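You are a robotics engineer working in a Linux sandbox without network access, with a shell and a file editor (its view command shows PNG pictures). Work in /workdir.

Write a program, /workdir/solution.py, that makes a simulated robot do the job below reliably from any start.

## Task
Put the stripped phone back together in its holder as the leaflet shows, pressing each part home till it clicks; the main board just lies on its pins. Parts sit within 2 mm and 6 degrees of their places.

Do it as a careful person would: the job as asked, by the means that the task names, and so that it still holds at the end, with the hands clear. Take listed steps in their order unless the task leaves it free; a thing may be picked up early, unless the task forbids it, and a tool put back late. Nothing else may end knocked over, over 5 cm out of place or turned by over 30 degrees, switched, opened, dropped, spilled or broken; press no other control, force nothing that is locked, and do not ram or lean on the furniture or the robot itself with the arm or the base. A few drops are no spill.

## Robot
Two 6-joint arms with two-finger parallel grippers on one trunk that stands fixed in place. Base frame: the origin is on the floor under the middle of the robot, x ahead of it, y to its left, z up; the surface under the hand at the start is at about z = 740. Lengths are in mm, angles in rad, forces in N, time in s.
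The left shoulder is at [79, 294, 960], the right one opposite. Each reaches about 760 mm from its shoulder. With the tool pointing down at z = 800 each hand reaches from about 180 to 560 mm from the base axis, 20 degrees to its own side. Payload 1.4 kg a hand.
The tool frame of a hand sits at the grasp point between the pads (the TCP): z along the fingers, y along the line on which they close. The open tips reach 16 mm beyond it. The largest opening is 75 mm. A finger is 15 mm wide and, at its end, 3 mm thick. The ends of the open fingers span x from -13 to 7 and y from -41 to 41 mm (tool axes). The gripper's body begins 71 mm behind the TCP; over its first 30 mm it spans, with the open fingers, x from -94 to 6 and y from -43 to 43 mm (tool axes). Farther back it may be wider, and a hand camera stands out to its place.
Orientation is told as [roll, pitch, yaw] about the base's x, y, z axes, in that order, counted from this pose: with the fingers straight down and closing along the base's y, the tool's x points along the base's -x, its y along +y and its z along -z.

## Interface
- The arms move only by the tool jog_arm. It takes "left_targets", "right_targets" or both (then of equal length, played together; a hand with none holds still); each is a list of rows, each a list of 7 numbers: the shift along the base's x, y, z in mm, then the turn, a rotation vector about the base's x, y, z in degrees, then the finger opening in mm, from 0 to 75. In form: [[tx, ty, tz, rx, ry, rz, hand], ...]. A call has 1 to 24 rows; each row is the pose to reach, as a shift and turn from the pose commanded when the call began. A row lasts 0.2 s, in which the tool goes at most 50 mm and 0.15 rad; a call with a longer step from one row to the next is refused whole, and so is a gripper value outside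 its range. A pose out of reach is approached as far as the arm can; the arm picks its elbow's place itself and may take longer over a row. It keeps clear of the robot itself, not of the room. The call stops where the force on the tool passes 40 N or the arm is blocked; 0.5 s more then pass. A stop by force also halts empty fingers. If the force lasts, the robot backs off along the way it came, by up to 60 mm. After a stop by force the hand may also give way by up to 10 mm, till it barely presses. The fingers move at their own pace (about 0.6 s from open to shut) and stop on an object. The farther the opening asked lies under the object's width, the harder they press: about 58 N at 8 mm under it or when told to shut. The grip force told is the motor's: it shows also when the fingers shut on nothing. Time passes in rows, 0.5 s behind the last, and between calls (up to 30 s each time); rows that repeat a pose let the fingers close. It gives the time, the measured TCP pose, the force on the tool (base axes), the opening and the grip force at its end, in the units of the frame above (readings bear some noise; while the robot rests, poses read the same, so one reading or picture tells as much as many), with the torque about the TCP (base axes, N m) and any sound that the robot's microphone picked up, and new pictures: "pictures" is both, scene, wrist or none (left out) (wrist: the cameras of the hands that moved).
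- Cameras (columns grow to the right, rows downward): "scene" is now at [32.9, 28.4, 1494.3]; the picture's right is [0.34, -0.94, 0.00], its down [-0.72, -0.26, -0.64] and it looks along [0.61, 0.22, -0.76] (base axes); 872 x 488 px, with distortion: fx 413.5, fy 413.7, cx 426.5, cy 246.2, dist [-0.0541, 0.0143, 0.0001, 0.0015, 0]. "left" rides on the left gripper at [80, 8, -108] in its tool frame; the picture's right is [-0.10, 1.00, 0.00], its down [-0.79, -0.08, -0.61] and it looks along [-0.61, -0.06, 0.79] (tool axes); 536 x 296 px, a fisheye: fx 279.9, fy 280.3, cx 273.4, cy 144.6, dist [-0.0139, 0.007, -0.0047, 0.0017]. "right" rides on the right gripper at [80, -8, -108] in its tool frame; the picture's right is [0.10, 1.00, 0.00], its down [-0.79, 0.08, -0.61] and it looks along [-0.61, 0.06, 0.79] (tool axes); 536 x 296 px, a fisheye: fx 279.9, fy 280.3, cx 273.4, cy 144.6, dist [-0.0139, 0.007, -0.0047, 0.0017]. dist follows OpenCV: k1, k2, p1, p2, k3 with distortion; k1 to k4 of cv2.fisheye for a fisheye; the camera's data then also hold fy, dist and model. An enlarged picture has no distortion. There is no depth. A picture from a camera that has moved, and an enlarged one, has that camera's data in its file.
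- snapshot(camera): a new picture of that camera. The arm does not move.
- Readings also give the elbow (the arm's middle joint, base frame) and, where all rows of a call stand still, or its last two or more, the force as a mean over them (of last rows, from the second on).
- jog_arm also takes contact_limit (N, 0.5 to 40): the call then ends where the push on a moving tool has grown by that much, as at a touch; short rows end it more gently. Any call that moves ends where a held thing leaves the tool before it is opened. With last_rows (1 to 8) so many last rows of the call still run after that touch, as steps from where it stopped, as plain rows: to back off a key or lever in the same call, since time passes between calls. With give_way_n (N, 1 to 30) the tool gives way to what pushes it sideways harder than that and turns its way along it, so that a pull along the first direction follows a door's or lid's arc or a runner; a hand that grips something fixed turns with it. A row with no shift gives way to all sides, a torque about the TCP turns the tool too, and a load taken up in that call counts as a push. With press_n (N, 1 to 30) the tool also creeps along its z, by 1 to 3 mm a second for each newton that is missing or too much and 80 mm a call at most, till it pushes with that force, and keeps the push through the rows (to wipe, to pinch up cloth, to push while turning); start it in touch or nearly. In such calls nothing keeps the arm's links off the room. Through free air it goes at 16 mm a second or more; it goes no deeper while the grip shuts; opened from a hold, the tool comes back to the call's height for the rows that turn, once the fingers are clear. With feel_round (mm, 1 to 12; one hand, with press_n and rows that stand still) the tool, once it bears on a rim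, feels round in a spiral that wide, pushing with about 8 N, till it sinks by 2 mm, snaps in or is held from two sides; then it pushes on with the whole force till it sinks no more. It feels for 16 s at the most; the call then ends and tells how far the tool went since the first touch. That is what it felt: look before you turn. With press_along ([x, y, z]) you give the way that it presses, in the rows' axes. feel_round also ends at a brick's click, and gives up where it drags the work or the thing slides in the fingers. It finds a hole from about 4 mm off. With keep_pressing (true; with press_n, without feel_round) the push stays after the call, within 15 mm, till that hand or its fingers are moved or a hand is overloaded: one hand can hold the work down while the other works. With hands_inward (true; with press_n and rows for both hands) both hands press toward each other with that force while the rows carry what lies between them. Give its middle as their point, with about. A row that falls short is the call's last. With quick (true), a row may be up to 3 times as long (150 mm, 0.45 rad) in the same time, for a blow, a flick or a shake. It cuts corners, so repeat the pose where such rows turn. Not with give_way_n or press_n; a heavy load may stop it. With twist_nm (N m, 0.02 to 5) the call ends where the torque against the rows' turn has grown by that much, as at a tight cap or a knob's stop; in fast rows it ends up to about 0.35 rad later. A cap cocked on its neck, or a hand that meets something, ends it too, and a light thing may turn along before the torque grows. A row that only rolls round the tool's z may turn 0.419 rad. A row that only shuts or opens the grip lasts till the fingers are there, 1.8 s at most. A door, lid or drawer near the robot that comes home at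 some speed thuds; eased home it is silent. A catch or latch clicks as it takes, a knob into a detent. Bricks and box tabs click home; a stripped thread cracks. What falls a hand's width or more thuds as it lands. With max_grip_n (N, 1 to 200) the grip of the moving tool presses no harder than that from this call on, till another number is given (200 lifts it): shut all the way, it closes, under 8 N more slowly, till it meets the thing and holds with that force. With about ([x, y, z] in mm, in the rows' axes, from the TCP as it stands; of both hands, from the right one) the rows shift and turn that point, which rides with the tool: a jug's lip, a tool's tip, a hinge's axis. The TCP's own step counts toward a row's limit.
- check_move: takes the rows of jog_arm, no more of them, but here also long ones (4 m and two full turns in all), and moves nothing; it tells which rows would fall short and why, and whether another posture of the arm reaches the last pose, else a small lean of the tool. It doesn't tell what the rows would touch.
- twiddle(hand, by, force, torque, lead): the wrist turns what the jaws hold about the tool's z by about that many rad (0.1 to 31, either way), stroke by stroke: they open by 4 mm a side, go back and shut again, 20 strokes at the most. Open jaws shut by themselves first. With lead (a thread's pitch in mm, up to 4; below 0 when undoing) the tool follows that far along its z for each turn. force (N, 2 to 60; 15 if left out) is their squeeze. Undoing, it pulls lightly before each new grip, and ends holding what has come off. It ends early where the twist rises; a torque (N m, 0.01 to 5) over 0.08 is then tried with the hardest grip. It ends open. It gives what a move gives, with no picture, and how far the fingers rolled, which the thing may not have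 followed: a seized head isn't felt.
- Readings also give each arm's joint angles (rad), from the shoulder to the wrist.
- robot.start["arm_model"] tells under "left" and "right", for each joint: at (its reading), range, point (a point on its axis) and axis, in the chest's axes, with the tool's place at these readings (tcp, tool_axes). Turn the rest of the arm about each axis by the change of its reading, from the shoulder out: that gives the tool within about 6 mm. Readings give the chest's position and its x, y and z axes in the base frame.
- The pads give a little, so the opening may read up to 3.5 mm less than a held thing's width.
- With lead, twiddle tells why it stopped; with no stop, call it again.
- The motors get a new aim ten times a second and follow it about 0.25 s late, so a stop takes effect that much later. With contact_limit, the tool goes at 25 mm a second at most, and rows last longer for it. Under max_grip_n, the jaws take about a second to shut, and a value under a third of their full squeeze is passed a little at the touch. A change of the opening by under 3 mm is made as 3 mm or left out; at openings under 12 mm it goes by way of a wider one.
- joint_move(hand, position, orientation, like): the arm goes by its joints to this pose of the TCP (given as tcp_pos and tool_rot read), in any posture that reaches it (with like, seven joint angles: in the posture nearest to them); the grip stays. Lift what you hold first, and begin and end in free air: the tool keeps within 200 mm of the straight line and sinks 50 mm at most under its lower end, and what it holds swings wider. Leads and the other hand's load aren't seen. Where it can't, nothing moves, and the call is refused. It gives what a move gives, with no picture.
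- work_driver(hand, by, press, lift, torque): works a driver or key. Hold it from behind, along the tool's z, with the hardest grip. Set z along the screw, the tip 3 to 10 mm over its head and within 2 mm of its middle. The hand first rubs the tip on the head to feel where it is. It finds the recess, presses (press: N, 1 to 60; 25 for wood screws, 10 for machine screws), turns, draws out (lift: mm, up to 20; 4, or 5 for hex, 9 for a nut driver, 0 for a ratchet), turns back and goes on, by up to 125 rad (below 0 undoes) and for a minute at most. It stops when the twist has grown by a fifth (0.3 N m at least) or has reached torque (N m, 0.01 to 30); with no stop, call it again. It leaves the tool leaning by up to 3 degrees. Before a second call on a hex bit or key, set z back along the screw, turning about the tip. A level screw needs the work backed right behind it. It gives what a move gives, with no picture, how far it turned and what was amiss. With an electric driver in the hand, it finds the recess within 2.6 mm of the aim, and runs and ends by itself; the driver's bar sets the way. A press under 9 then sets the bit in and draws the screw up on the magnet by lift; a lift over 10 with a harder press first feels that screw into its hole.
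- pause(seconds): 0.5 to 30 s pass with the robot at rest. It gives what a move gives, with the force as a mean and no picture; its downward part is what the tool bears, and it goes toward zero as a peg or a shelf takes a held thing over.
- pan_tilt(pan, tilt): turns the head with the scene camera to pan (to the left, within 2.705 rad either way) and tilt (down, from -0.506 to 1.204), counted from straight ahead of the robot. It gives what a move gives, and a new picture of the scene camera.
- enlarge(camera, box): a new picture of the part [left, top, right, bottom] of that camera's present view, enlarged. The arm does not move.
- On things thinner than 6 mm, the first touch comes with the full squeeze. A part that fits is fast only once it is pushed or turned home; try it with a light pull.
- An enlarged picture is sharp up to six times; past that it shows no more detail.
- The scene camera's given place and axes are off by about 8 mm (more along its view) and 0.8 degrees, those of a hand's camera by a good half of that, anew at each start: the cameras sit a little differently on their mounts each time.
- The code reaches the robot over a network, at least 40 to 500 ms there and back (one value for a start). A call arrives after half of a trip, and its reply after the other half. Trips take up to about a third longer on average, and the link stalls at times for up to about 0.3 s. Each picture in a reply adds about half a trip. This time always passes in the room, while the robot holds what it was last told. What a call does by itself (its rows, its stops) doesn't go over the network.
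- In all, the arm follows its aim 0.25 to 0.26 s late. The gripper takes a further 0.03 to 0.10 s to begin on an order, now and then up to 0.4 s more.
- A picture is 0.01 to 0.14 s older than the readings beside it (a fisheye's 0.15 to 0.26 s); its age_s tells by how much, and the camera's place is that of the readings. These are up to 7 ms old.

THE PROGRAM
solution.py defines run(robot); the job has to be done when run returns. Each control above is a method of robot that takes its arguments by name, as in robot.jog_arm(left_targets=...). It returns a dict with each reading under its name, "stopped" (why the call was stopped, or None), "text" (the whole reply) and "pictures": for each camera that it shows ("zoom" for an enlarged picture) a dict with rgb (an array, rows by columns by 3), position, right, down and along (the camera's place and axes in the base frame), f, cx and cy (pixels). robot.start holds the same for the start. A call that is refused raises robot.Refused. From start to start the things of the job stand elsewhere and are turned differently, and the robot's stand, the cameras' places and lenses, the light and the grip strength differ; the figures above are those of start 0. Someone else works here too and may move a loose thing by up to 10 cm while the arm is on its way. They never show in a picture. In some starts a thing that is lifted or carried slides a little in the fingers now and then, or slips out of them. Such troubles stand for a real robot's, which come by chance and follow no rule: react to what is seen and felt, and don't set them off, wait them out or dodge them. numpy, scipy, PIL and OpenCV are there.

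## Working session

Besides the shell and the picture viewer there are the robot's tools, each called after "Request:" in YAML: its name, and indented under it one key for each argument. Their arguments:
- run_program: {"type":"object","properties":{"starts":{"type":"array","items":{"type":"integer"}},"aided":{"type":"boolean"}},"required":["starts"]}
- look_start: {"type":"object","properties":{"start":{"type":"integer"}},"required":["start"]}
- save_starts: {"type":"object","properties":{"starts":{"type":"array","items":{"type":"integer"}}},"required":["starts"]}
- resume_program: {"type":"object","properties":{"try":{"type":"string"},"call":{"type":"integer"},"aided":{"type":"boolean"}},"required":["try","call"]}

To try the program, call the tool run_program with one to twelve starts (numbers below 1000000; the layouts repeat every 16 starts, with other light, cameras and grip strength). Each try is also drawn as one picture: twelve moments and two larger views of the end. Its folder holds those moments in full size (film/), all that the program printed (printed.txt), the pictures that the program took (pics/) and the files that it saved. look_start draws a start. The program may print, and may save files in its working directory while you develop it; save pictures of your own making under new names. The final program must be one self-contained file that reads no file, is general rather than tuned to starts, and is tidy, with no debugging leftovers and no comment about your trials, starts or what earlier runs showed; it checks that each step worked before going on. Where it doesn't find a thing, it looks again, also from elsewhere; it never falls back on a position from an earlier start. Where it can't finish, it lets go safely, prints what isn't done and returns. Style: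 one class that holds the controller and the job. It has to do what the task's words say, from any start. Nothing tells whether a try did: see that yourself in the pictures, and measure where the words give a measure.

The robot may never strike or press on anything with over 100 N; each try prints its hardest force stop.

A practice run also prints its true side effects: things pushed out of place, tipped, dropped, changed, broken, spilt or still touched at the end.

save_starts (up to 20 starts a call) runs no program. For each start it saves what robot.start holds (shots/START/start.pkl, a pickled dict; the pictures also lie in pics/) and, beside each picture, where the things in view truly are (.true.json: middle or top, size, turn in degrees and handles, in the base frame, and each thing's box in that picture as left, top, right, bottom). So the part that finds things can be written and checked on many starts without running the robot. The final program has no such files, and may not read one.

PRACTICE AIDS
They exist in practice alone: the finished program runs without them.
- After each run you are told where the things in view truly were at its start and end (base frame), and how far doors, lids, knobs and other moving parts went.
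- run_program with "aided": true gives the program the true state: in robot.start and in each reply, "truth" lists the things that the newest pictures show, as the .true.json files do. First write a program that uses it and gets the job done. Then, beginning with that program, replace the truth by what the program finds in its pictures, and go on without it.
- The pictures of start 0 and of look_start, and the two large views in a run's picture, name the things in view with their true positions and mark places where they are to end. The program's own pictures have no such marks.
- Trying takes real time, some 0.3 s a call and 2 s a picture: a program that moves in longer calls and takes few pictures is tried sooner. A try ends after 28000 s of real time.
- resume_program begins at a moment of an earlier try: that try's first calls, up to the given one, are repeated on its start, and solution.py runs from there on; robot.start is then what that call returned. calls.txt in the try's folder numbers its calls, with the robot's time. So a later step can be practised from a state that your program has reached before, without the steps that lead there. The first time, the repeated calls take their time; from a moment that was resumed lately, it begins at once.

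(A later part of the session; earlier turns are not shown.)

```bash
cd /workdir && sed -n 1,420p p4.py
```

```text
# ------------------------------------------------------------------------------------------ the job

SAFE = 38.0
HOVER = 16.0
PARKED = np.array([-0.3, 0.05, 1.8, 1.25, 1.57, -0.3])
WOBBLE = variances(0.7, 0.7, 0.7, 0.004, 0.004, 0.004)
STEPS_FOR_A_PART = 24


class Trouble(Exception):
    """A step has not worked."""


class PhoneAssembly:
    """Finds the parts, and puts them into the phone one by one.

    A Kalman filter holds the phone's place in the base frame and, for each arm, the offsets of its joints, of its
    camera, and what remains near its present posture. Every picture of a thing at a known height corrects it.
    """

    def __init__(self, robot):
        self.robot = robot
        self.reading = robot.start
        self.arms = [self.new_arm(name, 4 + 18 * k) for k, name in enumerate(("left", "right"))]
        self.frames = {name: np.array(picture["rgb"].shape[1::-1]) for name, picture in robot.start["pictures"].items()}
        self.pans = [0.0, 0.2, -0.2]
        self.state = np.zeros(40)
        self.spread = variances(12, 12, 12, 0.02, *np.repeat([0.035, 0.035, 0.8, 0.006, 0.7, 0.004] * 2, 3))
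        self.landmark = None
        self.head_error = np.eye(4)
        self.adrift = True
        self.bench = []
        self.places = {}
        self.vague = set()
        self.misses = []
        self.plan = None
        self.clicks = 0
        self.presses = 0
        self.done = []

    def new_arm(self, name, first):
        model, picture = self.reading["arm_model"][name], self.reading["pictures"][name]
        zero, (low, high) = np.array(model["at"])[JOINTS], np.array(model["range"])[JOINTS].T
        return Record(name=name, side=1 if name == "right" else -1, zero=zero,
                      low=low + [0.12, 0.12, 0.35, 0.12, 0.12, 0.12], high=high - 0.12,
                      axes=np.array(model["axis"])[JOINTS], points=np.array(model["point"])[JOINTS],
                      tool=axes_at(model["tool_axes"], model["tcp"]),
                      chest=axes_at(self.reading["chest axes"], self.reading["chest position"]),
                      lens=Record(f=picture["f"], centre=np.array([picture["cx"], picture["cy"]])),
                      mount=inv(tool_read(self.reading, name)) @ camera_of(picture),
                      offsets=slice(first, first + 6), slack=slice(first + 6, first + 12),
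                      local=slice(first + 12, first + 18),
                      command=zero, angles=zero, opening=min(75.0, self.reading[name + "_opening"]),
                      friction=FRICTION.copy(), calibrated=False, load=None)

    # -- the whole job

    def run(self):
        try:
            for name in PARTS:
                self.assemble(name)
        except Trouble as trouble:
            print(f"Given up: {trouble}. Not fitted: {', '.join(name for name in PARTS if name not in self.done)}.")
        else:
            print("The phone is back together.")
        finally:
            self.stand_clear()

    def assemble(self, name):
        """Take the step that the state of things calls for, till the part is home."""
        self.clicks, self.presses, self.misses = 0, 0, []
        for step in itertools.count():
            if name in self.done:
                return
            if step == STEPS_FOR_A_PART:
                raise Trouble(f"the {name} does not go home")
            try:
                self.next_step(name)
            except (Trouble, LinAlgError) as trouble:
                print(f"With the {name}: {trouble}.")

    def next_step(self, name):
        untried = [arm for arm in self.arms if not arm.calibrated]
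        if self.adrift:
            self.survey()
        elif untried:
            self.calibrate(untried[0])
        elif self.plan and self.plan.arm.load:
            self.deliver(self.plan.arm)
        elif name not in self.places:
            self.find(name)
        elif self.worth_pressing(name):
            self.press_home(self.plan.arm, name)
        else:
            self.pick(name)

    def worth_pressing(self, name):
        return name not in self.vague and self.in_guides(name) and self.presses < 3

    def stand_clear(self):
        """Lay down what is still held, and take the hands away."""
        for arm in self.arms * 2:
            try:
                if arm.load:
                    self.set_down(arm, arm.load.origin)
                self.park(arm)
            except Trouble as trouble:
                print(f"In standing clear: {trouble}.")

    # -- where things are

    def tool(self, arm, angles=None, change=0):
        state = self.state + change
        angles = arm.angles if angles is None else angles
        flange = forward(arm, angles + state[arm.offsets])[0]
        return inv(pose(*state[:4])) @ flange @ motion(state[arm.slack] + state[arm.local])

    def camera(self, arm, change=0):
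        return self.tool(arm, change=change) @ arm.mount

    def offset(self, arm, held, goal):
        return twist_of(inv(goal) @ self.tool(arm) @ held)

    def angles_for(self, arm, tool):
        flange = pose(*self.state[:4]) @ tool @ inv(motion(self.state[arm.slack] + self.state[arm.local]))
        angles = backward(arm, flange)
        return None if angles is None else angles - self.state[arm.offsets]

    def nearest(self, arm, tool, room=0.13):
        """The angles for that pose, drawn toward the shoulder as far as is needed to reach it."""
        inward = (apply(inv(pose(*self.state[:4])) @ arm.chest, arm.points[0]) - tool[:3, 3]) * [1, 1, 0]
        for share in np.arange(0, 0.4, 0.02):
            angles = self.angles_for(arm, pose(*inward * share) @ tool)
            if leeway(arm, angles) > room:
                return angles
        raise Trouble("the place is out of reach")

    def width(self, arm):
        return self.reading[arm.name + "_opening"]

    def lowest(self, arm, angles):
        """The height of the lowest point of the hand and of what it holds."""
        points = hand_points(self.width(arm))
        if arm.load:
            points = np.vstack([points, self.corners(arm.load.name, arm.load.place)])
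        return apply(self.tool(arm, angles), points)[:, 2].min()

    def raised(self, arm, angles, height):
        """These angles with the shoulder raised till nothing is under that height."""
        for _ in range(3):
            angles = angles - SHOULDER * max(0, height - self.lowest(arm, angles)) / 540
        return angles

    def corners(self, name, place, margin=0):
        size = PARTS[name].size
        return apply(place, prism(rect(0, 0, *size[:2] + 2 * margin), 0, size[2]))

    def things(self, but=None):
        """The holder and the parts, as (model, pose) pairs."""
        parts = [(PARTS[name].model, place) for name, place in self.places.items() if name != but]
        return [(HOLDER.model, np.eye(4))] + parts

    def clearance(self, points, but=None):
        return min(gap(model, apply(inv(place), points)) for model, place in self.things(but) + self.bench)

    def ground(self, name, place, margin=-2):
        """The height of the highest thing under a part at that place."""
        reach = PARTS[name].size[:2] / 2 + margin
        x, y = np.meshgrid(*(np.linspace(-side, side, 3 + int(side / 3)) for side in reach))
        above = apply(levelled(place, 100), np.c_[x.ravel(), y.ravel(), np.zeros(x.size)])
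        return 100 - min(trace(model, apply(inv(there), above), np.tile(-there[2, :3], (x.size, 1)))[0].min()
                         for model, there in self.things(name) + self.bench)

    def astray(self, name, place):
        """How far the corners of a part at that place are from their seat: sideways, and in height."""
        seat = PARTS[name].seat
        if PARTS[name].turns != 1:
            pitch = 2 * np.pi / (PARTS[name].turns or 360)
            seat = seat @ pose(yaw=pitch * np.rint(yaw_of(place) / pitch))
        errors = np.abs(self.corners(name, place) - self.corners(name, seat))[:4]
        return errors[:, :2].max(), errors[:, 2].max()

    def in_guides(self, name):
        item, place = PARTS[name], self.places[name]
        aside, above = self.astray(name, place)
        return aside < 1.7 and above < item.mouth + 2.5 and (tilt_of(place) < 0.16 or not item.clicks)

    # -- moving

    def play(self, arm, path, opening=None, **options):
        """Command these joint angles, one set to a row, with rows between where they lie far apart."""
        arm.opening = arm.opening if opening is None else float(np.clip(opening, 0, 75))
        path = list(np.clip(path, arm.low - 0.06, arm.high + 0.06))
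        path = [angles for start, end in zip([arm.command, *path], path)
                for angles in self.steps(arm, start, end, 3 if options.get("quick") else 1)]
        for first in range(0, len(path), 24):
            start, stretch = forward(arm, arm.command)[0], path[first:first + 24]
            rows = [[*shift_and_turn(start, forward(arm, angles)[0]) * np.repeat([1, 180 / np.pi], 3), arm.opening]
                    for angles in stretch]
            self.order("jog_arm", **{arm.name + "_targets": np.array(rows).tolist()}, **options)
            arm.command = arm.angles if self.reading["stopped"] else stretch[-1]
            if "out of reach" in self.reading["text"]:
                self.anchor(arm)
                raise Trouble(f"the {arm.name} arm fell short")
            if arm.load and self.width(arm) < arm.load.width - 4:
                self.lose(arm.load.name, self.tool(arm) @ arm.load.place)
                arm.load = None
                raise Trouble("it has slipped out of the fingers")
            if self.reading["stopped"] and (arm.load or "left the tool" not in self.reading["stopped"]):
                raise Trouble(f"the {arm.name} arm was stopped")

    def anchor(self, arm):
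        """Command the pose that the arm has, so that it is known again from where the rows count."""
        arm.command = arm.angles
        self.order("joint_move", hand=arm.name, position=self.reading[arm.name + "_tcp_pos"],
                   orientation=self.reading[arm.name + "_tool_rot"], like=self.reading[arm.name + "_joint angles"])

    def order(self, control, **arguments):
        try:
            self.take(getattr(self.robot, control)(**arguments))
        except self.robot.Refused as refusal:
            raise Trouble(f"a move was refused ({refusal})") from refusal

    def take(self, reading):
        """Take in new readings; what was learned about a posture fades as the arm leaves it."""
        self.reading = reading
        self.clicks += str(reading.get("heard")).count("snap")
        for arm in self.arms:
            angles = backward(arm, tool_read(reading, arm.name), self.joints(arm))
            angles = self.joints(arm) if angles is None else angles
            kept = np.exp(-norm(angles - arm.angles) / 0.3)
            self.state[arm.local] *= kept
            self.spread[arm.local] *= kept
            self.spread[:, arm.local] *= kept
            self.spread[arm.local, arm.local] += (1 - kept ** 2) * WOBBLE
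            arm.angles = angles

    def joints(self, arm):
        return np.array(self.reading[arm.name + "_joint angles"])[JOINTS]

    def steps(self, arm, start, end, pace=1):
        move = shift_and_turn(forward(arm, start)[0], forward(arm, end)[0])
        size = max(norm(move[:3]) / 40, norm(move[3:]) / 0.125, np.abs(end - start).max() / 0.125)
        return ramp(start, end, int(size / pace) + 1)

    def move(self, arm, *corners, opening=None):
        """Go through these sets of angles, and in the end as much farther as friction holds the joints back."""
        corners = [arm.command, *corners]
        path = [angles for start, end in zip(corners, corners[1:]) if norm(end - start) > 1e-3
                for angles in self.steps(arm, start, end)]
        goal, way = corners[-1], np.zeros(6)
        for angles in [arm.angles, *path]:
            way = np.where(np.abs(goal - angles) > 0.012, np.sign(goal - angles), way)
        beyond = goal + SLIDING_SHARE * way * arm.friction[(way > 0).astype(int), np.arange(6)]
        self.play(arm, path + [beyond] * 2 + [goal], opening)

    def travel(self, arm, goal, opening=None):
        """Go to these angles over everything on the mat, with the other arm out of the way."""
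        for other in self.arms:
            if other is not arm and goal is not PARKED:
                self.park(other)
        way = [arm.command, *self.steps(arm, arm.command, goal)]
        if self.bench:
            way = [self.raised(arm, angles, SAFE) for angles in way]
        self.move(arm, *way, goal, opening=opening)

    def park(self, arm):
        if norm(arm.command - PARKED) > 0.01:
            self.travel(arm, PARKED)

    def lift(self, arm, height):
        """Raise the shoulder till the hand and its load are really that high."""
        for more in (10, 18, 26):
            if self.lowest(arm, arm.angles) < height:
                self.move(arm, self.raised(arm, arm.angles, height + more))

    def strained(self, arm):
        return np.abs((arm.command - arm.angles) / FRICTION.mean(0)).max() > 0.15

    def relax(self, arm):
        """Take the strain off the joints, so that their play rests in its middle."""
        if self.strained(arm):
            self.play(arm, [arm.angles])

    def nudge(self, arm, step):
        """Turn joints by small steps with a pulse that just overcomes their friction, and learn how great that is."""
        rest, before, way = arm.angles, self.joints(arm), np.sign(step)
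        kind = (way > 0).astype(int), np.arange(6)
        self.play(arm, [rest + way * arm.friction[kind] + step / PULSE_SHARE, rest], quick=True)
        gone = (self.joints(arm) - before) * way
        short = np.where(gone < 0.0015, np.abs(step) + 0.001, np.abs(step) - gone) * np.abs(way)
        arm.friction[kind] = np.clip(arm.friction[kind] + 0.8 * np.clip(short, -0.007, 0.007),
                                     0.5 * FRICTION[kind], 2 * FRICTION[kind])

    def line_up(self, arm, held, goal, weights, tolerance, above=0.0):
        """Nudge a pose in the hand to a goal, or so far above it that lowering the shoulder takes it there.
        The weights say what each part of the error counts. It ends where no nudge promises to gain the tolerance."""
        for attempt in range(24):
            error, slope = slopes(lambda change: twist_of(inv(goal) @ self.tool(arm, arm.angles + change) @ held), 6)
            mix = np.eye(6)
            if above:
                mix[:, 2] -= slope[:, 1] / slope[2, 1] * (np.arange(6) != 2)
            mix *= np.array(weights)[:, None]
            error, slope = mix @ error - [0, 0, weights[2] * above, 0, 0, 0], mix @ slope
            left, step = min(self.corrections(arm, error, slope), key=lambda option: option[0])
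            if error @ error - left > (tolerance * (1 + attempt / 6)) ** 2:
                if np.abs(step).max() > 0.03:
                    self.move(arm, arm.angles + step * np.where(SHOULDER & (step > 0), 0.6, 1))
                else:
                    self.nudge(arm, step * np.where(SHOULDER & (step > 0), 0.8, 1))
            elif norm(error) > 2.5 + tolerance:
                break
            elif self.strained(arm):
                self.relax(arm)
            else:
                return
        raise Trouble("the hand does not line up")

    def corrections(self, arm, error, slope):
        """For each choice of joints: the squared error to be expected after their best step, and that step."""
        least, most = np.minimum(arm.low - arm.angles, 0), np.maximum(arm.high - arm.angles, 0)
        for chosen in map(np.array, itertools.product([False, True], repeat=6)):
            step, free = np.zeros(6), chosen.copy()
            for _ in range(2):
                share = slope[:, free]
                step[free] = -solve(share.T @ share + 60 * np.eye(free.sum()), share.T @ (error + slope @ (step * ~free)))
                free &= (least < step) & (step < most)
                step = np.clip(step, least, most)
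            yield norm(error + slope @ step) ** 2 + 0.4 * norm(slope * SCATTER * chosen) ** 2, step

    def hover(self, arm, tool, height, opening=None):
        """Come to rest over a pose of the tool, with only the shoulder raised."""
        self.travel(arm, self.raised(arm, self.nearest(arm, tool, 0), height), opening)

    def touch_down(self, arm, held, goal, shake=True):
        """Lower the shoulder alone till the hand bears lightly, and shake the friction out of the wrist."""
        aim = arm.angles + SHOULDER * (arm.friction[1, 1] + 0.006 + self.offset(arm, held, goal)[2] / 500)
        ways = [[1, 0, 0, 1, 1, 1], [-1, 0, 0, 1, -1, -1], [1, 0, 0, -1, 1, -1], [-1, 0, 0, -1, -1, 1]]
        shaking = list(aim + arm.friction.mean(0) * [0.8, 0, 0, 1, 1, 1] * ways) if shake else []
        self.play(arm, ramp(arm.angles, aim, 5) + [aim] * 2 + shaking + [aim])
        self.unsettle(arm)

    def unsettle(self, arm):
        """A push bends the arm by more than its readings tell, and may shift the holder."""
        self.spread[arm.local, arm.local] += 2 * WOBBLE
        self.spread[:4, :4] += variances(0.4, 0.4, 0, 0.003)

    def set_fingers(self, arm, opening):
        self.play(arm, [arm.command] * 3, opening)

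    # -- looking

    def enlarge(self, camera, middle, width, height):
        limit = self.frames[camera]
        size = np.minimum([width, height], limit)
        corner = np.clip(middle - size / 2, 0, limit - size)
        reply = self.robot.enlarge(camera=camera, box=[int(value) for value in (*corner, *corner + size)])
        return view_of(reply["pictures"]["zoom"])

    def look(self, arm, points, widest=200):
        """An enlarged picture of these points from a hand's camera."""
        self.relax(arm)
        seen = apply(inv(self.camera(arm)), points)
        aside = norm(seen[:, :2], axis=1, keepdims=True)
        spots = seen[:, :2] / aside * np.arctan2(aside, seen[:, 2:]) * arm.lens.f + arm.lens.centre
        size = np.clip(np.ptp(spots, axis=0).max(), 90, widest)
        return self.enlarge(arm.name, (spots.min(0) + spots.max(0)) / 2, size, size)

    def scene_of(self, arm, but=None):
        """What may hide a part, or without a name the holder, from a hand's camera, in that camera's axes."""
        back = inv(self.camera(arm))
        tool = back @ self.tool(arm)
        scene = [(model, back @ place) for model, place in self.things(but)[0 if but else 1:]]
        if arm.load and arm.load.name != but:
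            scene.append((PARTS[arm.load.name].model, tool @ arm.load.place))
        return scene + hand_scene(tool, self.width(arm))

    def match(self, view, name, others, guess, *priors):
        """Fit a part, or without a name the holder; a later, wider prior counts where it fits clearly better."""
        model, best = PARTS.get(name, HOLDER).model, Record(share=-1, count=1)
        for prior in priors:
            if best.share < 0.85:
                result = fit(view, lambda place: outline(view, model, place, others), guess, prior)
                if result.share > best.share + 0.1 and result.share * result.count >= best.share * best.count:
                    best = result
        return best

    def observe(self, arm, view, name, place, *owns, needed=0.6):
        """Fit a thing near a place that is known to within one of its own covariances.
        Corrects the filter, and gives the pose in the phone's axes; None if it is not there."""
        def mismatch(change, seen):
            return twist_of(inv(seen) @ inv(self.camera(arm, change)) @ place)

        guess = inv(self.camera(arm)) @ place
        slope = slopes(lambda change: mismatch(change, guess), 40)[1]
        priors = [slope @ self.spread @ slope.T + own for own in owns]
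        result = self.match(view, name, self.scene_of(arm, name), guess, *priors)
        if result.share < needed:
            return None
        gain = self.spread @ slope.T @ inv(result.prior)
        change = np.zeros(40)
        for _ in range(4):
            change = gain @ (slope @ change - mismatch(change, result.place))
        self.state = self.state + change
        self.spread = self.spread - gain @ (result.prior - result.spread) @ gain.T
        return self.camera(arm) @ result.place

    def observe_holder(self, arm, view):
        for looseness in (0, 1):
            self.spread[:4, :4] += looseness * variances(2.5, 2.5, 0, 0.02)
            if self.observe(arm, view, None, np.eye(4), 1e-6 * np.eye(6), needed=0.54) is not None:
                return
        self.adrift = True
        raise Trouble("the holder is not where it was")

    def overview(self):
        """A picture of the mat from the head, with the holder's pose in it."""
        for arm in self.arms:
```

```bash
cd /workdir && sed -n '421,$p' p4.py; cat p5.py; cat dev.py; cat mk.sh x0.py
```

```text
            self.park(arm)
        self.order("pan_tilt", pan=self.pans[0], tilt=0.97)
        view = view_of(self.reading["pictures"]["scene"])
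        table = inv(view.given) @ pose(500, 0, 740 - MAT)
        holder = search(view, HOLDER, table, (220, 320))[0][1]
        scale = view.f / holder[2, 3]
        view = self.enlarge("scene", project(view, holder[:3, 3]), 640 * scale, 360 * scale)
        seated = [(PARTS[name].model, holder @ self.places[name]) for name in self.done]
        result = self.match(view, None, seated, holder, variances(4, 4, 14, 0.015, 0.015, 0.06))
        if result.share < 0.55:
            self.pans.append(self.pans.pop(0))
            raise Trouble("the holder is not to be seen")
        return view, result.place

    def survey(self):
        """Find the holder with the scene camera: the first time with all parts, later to follow where it went."""
        view, holder = self.overview()
        self.landmark = pose(*(view.given @ holder)[:3, 3], yaw_of(view.given @ holder))
        if not self.bench:
            self.state[:4] = *self.landmark[:3, 3], yaw_of(self.landmark)
            self.take_stock(view, holder)
        shift = levelled(inv(pose(*self.state[:4])) @ self.head_error @ self.landmark, 0)
        if norm(twist_of(shift) * [1, 1, 0, 0, 0, 80]) > 4:
            moved = pose(*self.state[:4]) @ shift
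            self.state[:4] = *moved[:3, 3], yaw_of(moved)
            self.spread[:4, :4] += variances(2, 2, 0, 0.015)
            self.bench = [(model, inv(shift) @ place) for model, place in self.bench]
            self.places = {name: place if self.in_guides(name) else inv(shift) @ place
                           for name, place in self.places.items()}
        self.adrift = False
        return view, holder

    def take_stock(self, view, holder):
        """Find the parts: the cover lies on the mat, the others on stands a little smaller than they are."""
        self.bench = [(BENCH, np.eye(4))]
        for name in sorted(PARTS, key=lambda name: SHINY[PARTS[name].model.materials].all()):
            level = MAT if name == "back cover" else STAND
            for _, place in search(view, PARTS[name], holder @ pose(z=level), (290, 150), count=6):
                place = inv(holder) @ place
                if all(apart(place, other) > 15 for other in self.places.values()):
                    self.places[name] = place
                    if level == STAND:
                        stand = prism(rect(0, 0, *0.8 * PARTS[name].size[:2]), MAT - STAND, 0)
                        self.bench.append((build((stand, "mat")), place))
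                    break

    def lose(self, name, place):
        """A part is gone from that place."""
        self.places.pop(name, None)
        self.misses.append(place)

    def find(self, name):
        """Seek a part all over the bench, and note the likeliest place: near where it was, and not yet tried."""
        view, holder = self.survey()
        eye, options = inv(holder)[:3, 3], []
        if self.misses:
            options.append((0.8, levelled(self.misses[0], self.ground(name, self.misses[0]))))
        found = search(view, PARTS[name], holder @ pose(z=STAND), (310, 170), count=8)
        for score, place in found:
            place = self.rested(name, inv(holder) @ place, eye)
            if not any(self.mistaken(place, other) for other in self.places):
                way = apart(place, self.misses[0]) if self.misses else 0
                options.append((score / found[0][0] * np.exp(-way / 500), place))
        if not options:
            self.pans.append(self.pans.pop(0))
            raise Trouble("it is not to be seen")
        tries = [sum(apart(place, miss) < 10 for miss in self.misses[1:]) for _, place in options]
        self.places[name] = options[np.argmax([score * 0.6 ** tried for (score, _), tried in zip(options, tries)])][1]
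        self.vague.add(name)

    def mistaken(self, place, other):
        """Whether what was seen at that place is rather this other part, or a mark on it."""
        reach = 4 if other in self.done else PARTS[other].size[:2] / 2
        return (np.abs(apply(inv(self.places[other]), place[:3, 3])[:2]) < reach).all()

    def rested(self, name, place, eye):
        """That pose, moved along the line of sight from above till it lies on something."""
        ray = (place[:3, 3] - eye) / (place[2, 3] - eye[2])
        for z in np.arange(10, MAT - 8, -2):
            there = pose(*ray * (z - place[2, 3])) @ place
            if self.ground(name, there) > z - 1:
                break
        return levelled(there, z)

    def spot(self, arm, name):
        """Measure where a part lies with a hand's camera; if it is not just where it was thought, seek it nearby."""
        item, place = PARTS[name], self.places[name]
        if name not in self.vague:
            turn, tilted = 0.04 if item.turns else 1e-3, tilt_of(place) > 0.03
            own = variances(2, 2, 1, 0.05, 0.05, turn) if tilted else variances(2, 2, 0.2, 0.004, 0.004, turn)
            found = self.observe(arm, self.look(arm, self.corners(name, place, 8)), name, place, own)
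            if found is not None:
                return found
        view, camera = self.look(arm, self.corners(name, place, 30)), self.camera(arm)
        self.vague.discard(name)
        for _, guess in search(view, item, inv(camera) @ levelled(place, place[2, 3]), (35, 35), count=3):
            found = self.observe(arm, view, name, camera @ guess, self.loosely(name, guess, 6), needed=0.65)
            if found is not None:
                ground = self.ground(name, found)
                return levelled(found, ground) if tilt_of(found) < 0.1 and abs(found[2, 3] - ground) < 2 else found
        self.lose(name, place)
        raise Trouble("it is not where it was")

    def loosely(self, name, seen, along):
        """The covariance of a part that may lie aslant, and that much nearer to the camera or farther."""
        ray = inv(seen)[:3, 3] / norm(seen[:3, 3])
        spread = variances(1.5, 1.5, 1.5, 0.15, 0.15, 0.08 if PARTS[name].turns else 1e-3)
        spread[:3, :3] += along ** 2 * np.outer(ray, ray)
        return spread

    def seen_in_hand(self, arm, view):
        load = arm.load
        result = self.match(view, load.name, self.scene_of(arm, load.name), inv(arm.mount) @ load.place,
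                            load.spread, load.spread + load.slide)
        if result.share < 0.4:
            raise Trouble("it is not clear how it sits in the fingers")
        return arm.mount @ result.place

    def check_load(self, arm, view):
        """Measure how the part sits in the fingers; if it seems to have slid, look again before another background."""
        load, place = arm.load, self.seen_in_hand(arm, view)
        if differ(load.place, place, load.spread):
            self.lift(arm, self.lowest(arm, arm.angles) + 3)
            view = self.look(arm, self.corners(load.name, self.tool(arm) @ place, 10))
            first, place = place, self.seen_in_hand(arm, view)
            if differ(load.place, place, load.spread) and differ(first, place, load.spread):
                raise Trouble("it is not clear how it sits in the fingers")
        load.place = place

    def look_over(self, arm, name):
        """Look at a part's seat, and at the part if it is in the fingers."""
        points = self.corners(name, PARTS[name].seat, 15)
        if arm.load:
            points = np.vstack([points, self.corners(name, self.tool(arm) @ arm.load.place, 3)])
        view = self.look(arm, points, 230)
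        self.observe_holder(arm, view)
        if arm.load:
            self.check_load(arm, view)
        return view

    def inspect(self, arm, name):
        """See how a part lies at its seat."""
        self.play(arm, [arm.angles], max(arm.opening, 60))
        view, place = self.look_over(arm, name), self.places[name]
        own = variances(0.8, 0.8, 1.2, 0.05, 0.05, 0.035 if PARTS[name].turns else 1e-3)
        found = self.observe(arm, view, name, levelled(place, PARTS[name].seat[2, 3] + 1), own, 7 * own, needed=0.5)
        if found is None:
            self.vague.add(name)
            raise Trouble("it is not to be seen in its seat")
        self.places[name] = found

    def calibrate(self, arm):
        """Find how the hand's camera sits from the fingers, and the joints' offsets from views of the holder."""
        self.travel(arm, self.nearest(arm, fingers_at((arm.side * 170, -85, 50), arm.side * -1.0, -0.4, 0)), 66)
        view = self.look(arm, apply(self.tool(arm), [[6, -48, 20], [6, 48, 20], [-40, 0, -22]]))
        result = fit(view, lambda place: finger_outline(view, self.width(arm), place), inv(arm.mount),
                     carried(variances(4, 4, 6, 0.008, 0.008, 0.008), arm.mount))
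        if result.share < 0.8:
            raise Trouble("the fingers are not to be seen")
        arm.mount = inv(result.place)
        for number, (y, z, turn, lean) in enumerate([(-35, 60, -1.2, -0.5), (-35, 45, 0.4, 0.3), (10, 30, 0, 0.55)]):
            self.travel(arm, self.nearest(arm, fingers_at((0, y, z), arm.side * turn, lean, 0)), 75)
            view = self.look(arm, stack(rect(0, 0, 70, 150), 0))
            if number == 0:
                holder = self.camera(arm) @ search(view, HOLDER, inv(self.camera(arm)), (50, 50), 0.14)[0][1]
                self.absorb(arm, inv(holder) @ self.tool(arm))
            self.observe_holder(arm, view)
        self.head_error = pose(*self.state[:4]) @ inv(self.landmark)
        arm.calibrated = True

    def absorb(self, arm, tool):
        """Move the state, without making it surer, so that the tool has about that pose."""
        for _ in range(3):
            error, slope = slopes(lambda change: twist_of(inv(tool) @ self.tool(arm, change=change)), 40)
            own = variances(1, 1, 10, 0.05, 0.05, 0.05)
            self.state = self.state - self.spread @ slope.T @ solve(slope @ self.spread @ slope.T + own, error)

    # -- planning

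    def grasps(self, name):
        """The ways to hold a part, the best first: a hand that leans back a little sees and grips best.
        Where the part has been sought in vain, another side is preferred."""
        item, found = PARTS[name], []
        turns = np.radians(np.arange(0, 360, 90 if item.turns else 15))
        for lean, arm, turn in itertools.product(np.radians(np.arange(-34, 45, 4)), self.arms, turns):
            width = item.size[int(abs(np.sin(turn)) > 0.5)]
            frame = pose(z=item.size[2], yaw=turn) @ pose(y=-item.back)
            in_vain = len(self.misses) > 1 and self.plan is not None and arm is self.plan.arm and np.cos(turn - self.plan.turn) > 0.7
            if width < 66:
                found.append(Record(arm=arm, turn=turn, lean=lean, width=width, frame=frame,
                                    tool=frame @ fingers_at((0, 0, 0), 0, lean, item.grip),
                                    cost=1.3 * abs(lean + 0.25) - 0.3 + 0.6 * in_vain))
        return sorted(found, key=lambda grasp: grasp.cost)

    def strain(self, name, grasp, place, spare=3.5):
        """What it costs to be near the end of the arm's reach, and near other things, with the part at that place."""
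        room = leeway(grasp.arm, self.angles_for(grasp.arm, place @ grasp.tool))
        if room < 0.02:
            return np.inf
        clear = self.clearance(apply(place @ grasp.tool, hand_points(grasp.width + spare)), name)
        return 250 * max(0, 0.14 - room) ** 2 + 2.5 * max(0, 0.8 - clear)

    def best_way(self, name, grasps, start, goal):
        """The cheapest plan to take the part from a place to a goal."""
        turns, best = PARTS[name].turns or 12, Record(total=np.inf)
        for grasp in grasps:
            if grasp.cost >= best.total:
                break
            cost = grasp.cost + self.strain(name, grasp, goal @ pose(z=PARTS[name].mouth / 2))
            for number in sorted(range(turns), key=lambda number: min(number, turns - number)):
                place = start @ pose(yaw=2 * np.pi * number / turns)
                total = cost + self.strain(name, grasp, place, 6) if cost < best.total else np.inf
                if total < best.total:
                    best = Record(**vars(grasp), start=place, goal=goal, total=total)
        return best

    def make_plan(self, name):
        """How to take a part to its seat, or else to a free place on the mat where it lies better."""
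        seat, start, grasps = PARTS[name].seat, self.places[name], self.grasps(name)
        direct = self.best_way(name, grasps, start, seat)
        if direct.total < 1.6:
            return direct
        taking = [grasp for grasp in grasps if self.strain(name, grasp, start, 6) < 4]
        putting = [grasp for grasp in grasps if self.strain(name, grasp, seat @ pose(z=PARTS[name].mouth / 2)) < 4]
        options = [(direct.total, direct)]
        for stop in self.free_places(name):
            first = self.best_way(name, taking, start, stop)
            if first.total < np.inf:
                second = min(self.best_way(name, putting, stop, seat).total, 6 + 3 * abs(yaw_of(stop)))
                options.append((0.5 + max(first.total, 0) + max(second, 0) + abs(yaw_of(stop)) / 4, first))
        total, plan = min(options, key=lambda option: option[0])
        if total == np.inf:
            self.lose(name, start)
            raise Trouble("it is out of reach")
        return plan

    def free_places(self, name):
        """For each way round, the few free places on the mat that lie nearest to a part."""
        mat = self.bench[0][1]
        spots = [mat @ pose(x, y, MAT) for x in range(-220, 221, 20) for y in range(-80, 61, 20)]
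        spots.sort(key=lambda spot: apart(spot, self.places[name]))
        for yaw in np.radians(np.arange(-180, 180, 20)):
            turned = (pose(*spot[:3, 3], yaw) for spot in spots[:40])
            yield from itertools.islice((place for place in turned if self.ground(name, place, 7) < MAT + 1), 2)

    # -- the steps

    def pick(self, name):
        plan = self.plan = self.make_plan(name)
        arm, item, place = plan.arm, PARTS[name], plan.start
        roomy = self.clearance(apply(place @ plan.tool, hand_points(plan.width + 14)), name) > 0.5
        height = self.corners(name, place)[:, 2].max() + (24 if name in self.vague else 14)
        self.places[name] = place
        self.hover(arm, place @ plan.tool, height, plan.width + (14 if roomy else 6))
        place = self.places[name] = self.spot(arm, name)
        if np.abs(self.corners(name, place) - self.corners(name, plan.start)).max() > 12 or self.worth_pressing(name):
            return
        held, goal = inv(plan.tool) @ plan.frame, place @ plan.frame
        across = 0.4 if roomy else 0.7
        self.line_up(arm, held, goal, [across, 0.5, 0.05, 12, 10, 10], 0.9, above=12)
        self.line_up(arm, held, goal, [across, 0.5, 0.9, 10, 10, 10], 0.5)
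        self.close_on(arm, name)
        sits = held @ inv(motion(self.offset(arm, held, goal) * [0, 1, 1, 1, 0, 0])) @ inv(plan.frame)
        spread = variances(0.25, 0.6, 0.6, 0.04, 0.02, 0.01 if item.turns else 1e-3)
        slide = variances(0.3, 2.5, 2, 0.25, 0.1, 0.03 if item.turns else 1e-3)
        arm.load = Record(name=name, place=sits, spread=carried(spread, plan.frame), slide=carried(slide, plan.frame),
                          width=self.width(arm), origin=self.places.pop(name), goal=plan.goal, tries=0)
        self.presses, self.misses = 0, []

    def close_on(self, arm, name):
        """Shut the fingers slowly, so that the part stays level, and then firmly."""
        self.play(arm, [arm.command] * 5, 0, max_grip_n=7)
        self.play(arm, [arm.command] * 3, 0, max_grip_n=22)
        if not -2.5 < self.width(arm) - self.plan.width < 1.5:
            self.set_fingers(arm, max(self.width(arm), self.plan.width) + 6)
            self.lift(arm, self.corners(name, self.places[name])[:, 2].max() + 5)
            raise Trouble("the fingers did not take it squarely")

    def deliver(self, arm):
        """Take the part to its goal; if that fails again and again, put it back to take it anew."""
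        load = arm.load
        load.tries += 1
        if load.tries > 2:
            self.set_down(arm, load.origin)
        elif load.goal is not PARTS[load.name].seat:
            self.set_down(arm, load.goal)
        else:
            self.insert(arm, load.name)
            self.release(arm)
            if not self.clicks:
                self.inspect(arm, load.name)

    def set_down(self, arm, place):
        name, held = arm.load.name, inv(self.plan.tool)
        held[:3, 3] = arm.load.place[:3, 3]
        self.hover(arm, place @ inv(held), place[2, 3] + HOVER)
        with suppress(Trouble):
            self.line_up(arm, held, place, [0.4, 0.4, 0.1, 15, 15, 5], 1.0, above=6)
        if arm.load:
            self.touch_down(arm, held, place, shake=False)
            self.release(arm)
            self.places[name] = levelled(self.places[name], place[2, 3])

    def insert(self, arm, name):
        """Line the part up over its seat and lower it, till it is seen to stand in its guides."""
        item = PARTS[name]
        mouth, reach = item.seat @ pose(z=item.mouth), item.size[:2] / 2
        weights = [1, 1, 0.12, max(reach[1], 14), reach[0], norm(reach) if item.turns else 2]
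        self.hover(arm, mouth @ self.plan.tool, item.seat[2, 3] + HOVER)
        self.look_over(arm, name)
        self.line_up(arm, arm.load.place, mouth, weights, 0.7, above=6)
        for allowed in (1.0, 1.1, 1.3, 1.5):
            self.look_over(arm, name)
            self.line_up(arm, arm.load.place, mouth, weights, 0.25, above=5)
            self.touch_down(arm, arm.load.place, item.seat)
            self.look_over(arm, name)
            if self.clicks or self.astray(name, self.tool(arm) @ arm.load.place)[0] < allowed:
                if item.size.min() > 6 and not self.clicks:
                    self.push(arm, arm.load.place, item.seat, (12, 15))
                return
            self.lift(arm, mouth[2, 3] + 2)
        raise Trouble("it does not find its guides")

    def release(self, arm):
        self.relax(arm)
        name, place = arm.load.name, self.tool(arm) @ arm.load.place
        self.places[name], arm.load = place, None
        self.set_fingers(arm, self.width(arm) + 4.2)
        self.lift(arm, self.corners(name, place)[:, 2].max() + 5)
        self.unsettle(arm)

    def press_home(self, arm, name):
        """Press the part till it clicks; one that does not click is only touched if it lies too high."""
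        item = PARTS[name]
        if not item.clicks and self.astray(name, self.places[name])[1] < 1.2:
            self.done.append(name)
            return
        self.presses += 1
        if not self.clicks:
            self.press(arm, name, (12, 16, 19) if item.clicks else (4,))
        if self.clicks and item.clicks:
            self.places[name] = item.seat
            self.done.append(name)
            return
        self.inspect(arm, name)

    def press(self, arm, name, forces):
        """Press on the part's top with the fingertips."""
        item = PARTS[name]
        top = item.seat @ pose(z=item.size[2] + 1)
        held = inv(fingers_at((0, 0, 0), self.plan.turn, self.plan.lean, 0.01))
        self.set_fingers(arm, 12 if item.size.max() >= 18 else 4)
        if norm(self.offset(arm, held, top)[:2]) > 20:
            self.hover(arm, top @ inv(held), top[2, 3] + 12)
        self.line_up(arm, held, top, [1, 1, 0.1, 5, 5, 2], 0.7, above=7)
        self.push(arm, held, top, forces)
        self.lift(arm, top[2, 3] + 5)

    def push(self, arm, held, goal, forces):
        """Touch down with a pose in the hand, and bear on it harder and harder till something clicks."""
        self.touch_down(arm, held, goal)
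        rest, (tool, jacobian) = arm.command, forward(arm, arm.angles)
        give = jacobian.T @ np.r_[0, 0, -1, np.cross(tool[:3, :3] @ held[:3, 3], [0, 0, -1])] / STIFFNESS
        for force in forces:
            if not self.clicks:
                self.play(arm, ramp(arm.command, rest + force * give, 3) + [rest + force * give] * 2)
        self.play(arm, ramp(arm.command, rest, 2) + [arm.angles])
        self.unsettle(arm)


def run(robot):
    PhoneAssembly(robot).run()


import pickle, time, base64, traceback
CHECKPOINT = ''
np.set_printoptions(precision=2, suppress=True, linewidth=200)
NAMES = {'main board': 'main board', 'shield': 'processor shield', 'camera': 'camera unit', 'earpiece': 'earpiece unit', 'charging port': 'charging port unit',
         'loudspeaker': 'loudspeaker unit', 'motor': 'vibration motor', 'battery': 'slim battery', 'back cover': 'back cover'}


class Counting:
    def __init__(s, robot):
        s.r = robot; s.start = robot.start; s.Refused = robot.Refused; s.calls = 0; s.zooms = 0; s.truth = {}; s.log = []; s.real = []
    def __getattr__(s, k):
        def call(**kw):
            t = time.time(); r = getattr(s.r, k)(**kw); s.real.append(time.time() - t); s.calls += 1; s.zooms += k == 'enlarge'
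            for t in r.get('truth') or []: s.truth[t['name']] = t
            s.log.append((k, kw, {a: b for a, b in r.items() if a != 'pictures'}))
            return r
        return call


def fmt(w):
    if isinstance(w, tuple): return '(' + ' '.join(map(fmt, w)) + ')'
    if isinstance(w, np.ndarray) and w.shape == (6,): return '[' + ' '.join(f'{v:.1f}' for v in w * [1, 1, 1, 57.3, 57.3, 57.3]) + ']'
    if isinstance(w, (float, np.floating)): return f'{w:.2f}'
    return str(w)


class Dev(PhoneAssembly):
    def __init__(s, robot):
        s.fits = []; s.t0 = time.time(); s.moves = []; s.cks = {}; s.extra = []
        if CHECKPOINT:
            s.__dict__.update(pickle.loads(base64.b64decode(CHECKPOINT))); s.robot = Counting(robot); s.robot.calls = s.call0
            if s.__dict__.get('plan') and s.plan.arm.load and np.allclose(s.plan.arm.load.goal, PARTS[s.plan.arm.load.name].seat): s.plan.arm.load.goal = PARTS[s.plan.arm.load.name].seat
        else: super().__init__(Counting(robot))
    def keep(s):
        d = {k: v for k, v in s.__dict__.items() if k not in ('robot', 'fits', 't0', 'moves', 'cks', 'extra')}
        d['reading'] = {k: v for k, v in s.reading.items() if k != 'pictures'}; d['call0'] = s.robot.calls
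        s.cks[s.robot.calls] = pickle.dumps(d)
    def true(s, name):
        t = s.robot.truth.get(NAMES[name]); return ('true', t['centre'], t['yaw'], t.get('tilt'), t['foot_top_z']) if t else ''
    def note(s, *w):
        print(f'[{s.robot.calls} {s.reading["time"]:.0f}s]', *map(fmt, w))
    def next_step(s, name):
        s.keep(); s.note('-- step', name); super().next_step(name)
    def match(s, view, name, others, guess, *priors):
        r = super().match(view, name, others, guess, *priors); prior = r.prior
        keys = {id(HOLDER.model): 'holder', id(FINGER): 'finger', id(PALM): 'palm', **{id(p.model): n for n, p in PARTS.items()}}
        s.fits.append(dict(n=s.robot.zooms - 1, call=s.robot.calls, name=name, others=[(keys[id(m)], p) for m, p in others], guess=guess, prior=prior, place=r.place, share=r.share))
        s.note(f'    fit#{len(s.fits) - 1}', (name or 'H') + ('' if prior is priors[0] else ' WIDE'), r.share, r.count, twist_of(inv(guess) @ r.place), 'sd', np.sqrt(np.diag(r.spread))[:3])
        return r
    def nudge(s, arm, step):
        before = s.joints(arm); fr = arm.friction.copy()
        super().nudge(arm, step)
        s.moves.append((arm.name, step, s.joints(arm) - before, fr, s.robot.calls))
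    def take(s, reading):
        super().take(reading)
        if reading.get('heard'): s.note('HEARD', reading['heard'])
        if reading.get('stopped'): s.note('STOPPED', reading['stopped'], [s.width(a) for a in s.arms])
    def line_up(s, arm, held, goal, weights, tolerance, above=0.0):
        c = s.robot.calls
        try: super().line_up(arm, held, goal, weights, tolerance, above)
        finally: s.note('  lined', s.robot.calls - c, s.offset(arm, held, goal))
    def make_plan(s, name):
        t = time.process_time(); p = super().make_plan(name)
        s.note('PLAN', name, p.arm.name, round(np.degrees(p.turn)), round(np.degrees(p.lean)), p.total, 'from', twist_of(p.start), 'to', twist_of(p.goal), 'cpu', time.process_time() - t); return p
    def close_on(s, arm, name):
        try: super().close_on(arm, name)
        finally: s.note('  gripped', [(r[arm.name + '_opening'], r[arm.name + '_gripper_force']) for _, _, r in s.robot.log[-2:]], s.offset(arm, inv(s.plan.tool) @ s.plan.frame, s.places[name] @ s.plan.frame))
    def touch_down(s, arm, held, goal, shake=True):
        super().touch_down(arm, held, goal, shake); s.note('  down', s.offset(arm, held, goal), s.reading[arm.name + '_contact_force'])
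    def look_over(s, arm, name):
        v = super().look_over(arm, name)
        if arm.load: s.note('  seen', s.offset(arm, arm.load.place, PARTS[name].seat), s.true(name))
        return v
    def inspect(s, arm, name):
        super().inspect(arm, name); s.note('  INSPECTED', twist_of(inv(PARTS[name].seat) @ s.places[name]), s.astray(name, s.places[name]), s.true(name))
    def play(s, arm, path, opening=None, **o):
        super().play(arm, path, opening, **o)
        f = s.reading.get(arm.name + '_mean force')
        if f and f[2] > 12: s.note('  force', f, ((arm.command - arm.angles) * 1e3).round().astype(int).tolist())
    def calibrate(s, arm):
        super().calibrate(arm); s.note('CALIBRATED', s.state[:4], (s.state[arm.offsets] * 1e3).round().astype(int).tolist(), s.state[arm.slack])
    def find(s, name):
        super().find(name); s.note('FOUND', name, twist_of(s.places[name]), s.true(name))
    def save(s):
        s.keep()
        pickle.dump(dict(fits=s.fits, moves=s.moves, log=s.robot.log, state=s.state, extra=s.extra, cks=s.cks, real=s.robot.real), open('log.pkl', 'wb'))
        print('calls', s.robot.calls, 'zooms', s.robot.zooms, 'sim', s.reading['time'], 'real', round(time.time() - s.t0), 'cpu', round(time.process_time()))
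#!/bin/sh
# mk.sh [experiment [run call]]: build solution.py; without argument the final program
if [ -n "$1" ]; then cat p1.py p2.py p3.py p4.py dev.py $1 > solution.py; else cat p1.py p2.py p3.py p4.py p5.py > solution.py; fi
if [ -n "$2" ]; then python3 -c "
import pickle,base64
c=pickle.load(open('runs/$2/log.pkl','rb'))['cks'][$3]
s=open('solution.py').read().replace(\"CHECKPOINT = ''\",'CHECKPOINT = '+repr(base64.b64encode(c).decode())); open('solution.py','w').write(s)"; fi
python3 -c "import solution"


def run(robot):
    job = Dev(robot)
    try: job.run()
    except Exception: traceback.print_exc(file=__import__('sys').stdout)
    finally: job.save()
```

```bash
cd /workdir && cat db2.py; echo ------; cat ov.py; echo ------; cat mv.py; echo -----; cat dt.py; echo ----; cat ed.py; cat st.py; cat ev.sh; ls runs | tail -40
```

```text
# depth bias of part models: refit with a prior that is loose along the line of sight
from ov import *
import collections
R=collections.defaultdict(list)
for run in sorted(glob.glob('runs/024_*')):
    D=load(run); seen=collections.Counter()
    for k,f in enumerate(D['fits']):
        if not f['name'] or f['share']<0.8: continue
        inhand=f['prior'][0,0]<0.5 and np.linalg.norm(f['guess'][:3,3])<175 and any(g['n']==f['n'] and not g['name'] for g in D['fits'])
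        alone=not any(g['n']==f['n'] and not g['name'] for g in D['fits'])
        kind='stand' if alone else 'seat'
        if seen[f['name'],kind]>=1: continue
        seen[f['name'],kind]+=1
        f,v,m,o=parts(D,k); ray=inv(f['place'])[:3,3]/norm(f['place'][:3,3])
        p=variances(.5,.5,.5,.003,.003,.02 if f['name']!='motor' else 1e-3); p[:3,:3]+=64*np.outer(ray,ray)
        if kind=='seat': p[3,3]=p[4,4]=.03**2
        r=fit(v,lambda q:outline(v,m,q,o),f['place'],p)
        R[f['name'],kind].append((round(norm(f['guess'][:3,3])-norm(r.place[:3,3]),1),round(float(np.sqrt(ray@r.spread[:3,:3]@ray)),1)))
for k in sorted(R): print(k,'nearer by',[float(a) for a,_ in R[k]],'sd',np.mean([b for _,b in R[k]]).round(1))
------
from vt import *
MODELS={'holder':HOLDER.model,'finger':FINGER,'palm':PALM,**{n:p.model for n,p in PARTS.items()}}
def load(run):
    D=pickle.load(open(run+'/log.pkl','rb')); D['files']=sorted(glob.glob(run+'/pics/*_zoom.png'),key=lambda f:int(f.split('/')[-1].split('_')[0])); D['files']=D['files'][len(D['files'])-sum(k=='enlarge' for k,_,_ in D['log']):]; return D
def parts(D,k):
    f=D['fits'][k]; v=view_of(loadpic(D['files'][f['n']])); return f,v,MODELS[f['name'] or 'holder'],[(MODELS[a],b) for a,b in f['others']]
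if __name__=='__main__':
    D=load(sys.argv[1]); ims=[];lab=[]; sc=float(sys.argv[4]) if len(sys.argv)>4 else 1
    for k in eval(sys.argv[2]):
        if isinstance(k,str): ims.append(overlay(view_of(loadpic(D['files'][int(k)])),[],sc)); lab.append('pic '+k); continue
        f,v,m,o=parts(D,k); ims.append(overlay(v,[outline(v,m,f['place'],o)],sc)); lab.append(f"#{k} pic{f['n']} {f['share']:.2f}")
    sheet(ims,int(sys.argv[3]),'pics/v.png',None,lab)
------
# mv.py "[(run,fit),...]" cols size [raw]: crops round the fitted thing
from ov import *
ims=[];lab=[];C={}; N=int(sys.argv[3])
for r,k in eval(sys.argv[1]):
    r='runs/'+r; D=C[r]=C.get(r) or load(r); f,v,m,o=parts(D,k); pl=f['place']
    if 'refit' in sys.argv: R=fit(v,lambda p:outline(v,m,p,o),f['guess'],f['prior']); pl=R.place; f['share']=R.share; print(r,k,twist_of(inv(f['place'])@pl)*[1,1,1,57,57,57])
    u=project(v,apply(pl,m.edges.reshape(-1,3))); c=(u.min(0)+u.max(0))/2; w=np.ptp(u,axis=0).max()*float(next((a[1:] for a in sys.argv if a[0]=='x'),1.6)); sc=N/w
    a=overlay(v,[] if 'raw' in sys.argv else [outline(v,m,pl,o)],sc); a=cv2.getRectSubPix(a,(N,N),tuple((c+.5)*sc-.5)); ims.append(a); lab.append(f"{r[5:]} #{k} {f['share']:.2f}")
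sheet(ims,int(sys.argv[2]),'pics/v.png',None,lab)
-----
from cl import *
import collections
for run,D,v,H,P in overviews(sys.argv[1:]):
    out=[]
    if '025' in run: v=mosaic(v,[view_of(loadpic(f)) for f in D['files'][1:3]])
    for n in PARTS:
        if n in ('back cover','main board'): continue
        lv=MAT if n=='back cover' else STAND
        C=search(v,PARTS[n],H@pose(z=lv),(290,150),count=8); rows=[]
        for s,p in C:
            e=evidence(v,PARTS[n].model,p,[(HOLDER.model,H),(BENCH,H)]); q=inv(H)@p
            ok=apart(q,P[n])<6; dy=np.degrees(yaw_of(inv(P[n])@q)); dy=(dy+90)%180-90 if n=='shield' else 0 if n=='motor' else dy
            rows.append((ok and abs(dy)<15,s,e,ok,dy,q))
        t=[r for r in rows if r[0]]; f=[r for r in rows if not r[3]]
        b=max(f,key=lambda r:r[1]+r[2])
        near=min(P,key=lambda m:apart(P[m],b[5])); near=near[:2] if apart(P[near],b[5])<25 else 'H' if abs(b[5][0,3])<55 else '?'
        out.append(f"{n[:4]} "+(f"{t[0][1]:.2f}/{t[0][2]:.2f}" if t else 'NONE '+str([round(r[4]) for r in rows if r[3]]))+f" v {b[1]:.2f}/{b[2]:.2f}{near}")
    print(run[9:],' | '.join(out).replace('0.','.'),flush=True)
----
def sub(f,a,b):
    s=open(f).read(); assert s.count(a)==1,(f,a,s.count(a)); open(f,'w').write(s.replace(a,b))
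def between(f,a,b,new):
    s=open(f).read(); i=s.index(a); k=s.index(b,i) if b else len(s); open(f,'w').write(s[:i]+new+s[k:])
# per part: calls used, presses, troubles
import sys,re,glob
for r in sorted(glob.glob('runs/'+sys.argv[1]+'*')):
    L=open(r+'/printed.txt').read().splitlines(); out=[];cur=None;n=0
    for l in L:
        m=re.match(r'\[(\d+) ',l); n=int(m[1]) if m else n
        m=re.search(r'-- step (.*)',l)
        if m and (not cur or cur['name']!=m[1]): cur=dict(name=m[1],a=n,ev=''); out.append(cur)
        if not cur: continue
        cur['b']=n
        for k,c in (('gripped','G'),('  down','d'),('INSPECTED','i'),('HEARD snap','!'),('HEARD pop','<pop>'),('HEARD thud','<thud>'),('STOPPED','S'),('WIDE','w'),('slipped','<slip>'),('line up','<line>'),('not where','<lost>'),('not clear','<unclear>'),('guides','<guides>'),('squarely','<square>'),('out of reach','<reach>'),('FOUND','F')):
            if k in l: cur['ev']+=c
    print(r[5:],L[-2][:30] if len(L)>1 else '', L[-1]); print('   ',' | '.join(f"{c['name'].split()[-1][:5]} {c['a']}+{c['b']-c['a']} {c['ev'][:70]}" for c in out))
#!/bin/sh
# ev.sh run from to : events between calls, without holder fits
awk -v a=$2 -v b=$3 '{ if (match($0,/^\[[0-9]+/)) n=substr($0,2,RLENGTH-1)+0; if (n>=a && n<=b) print }' runs/$1/printed.txt | grep -v -- "-- step" | sed 's/ sd \[.*//; s/cpu .*//; s/ [0-9]*s\] */] /'
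011_start0
012_start0
013_start0
014_start0
015_start0
016_start0
017_start0
018_start0
019_start0
020_start0
021_start1
022_start0
022_start13
022_start14
022_start15
022_start2
022_start3
022_start4
022_start8
023_start0
024_start16
024_start17
024_start20
024_start24
024_start26
024_start29
024_start30
024_start31
025_start32
025_start33
025_start34
025_start35
025_start36
025_start37
025_start38
025_start39
025_start40
025_start41
025_start42
025_start43
```

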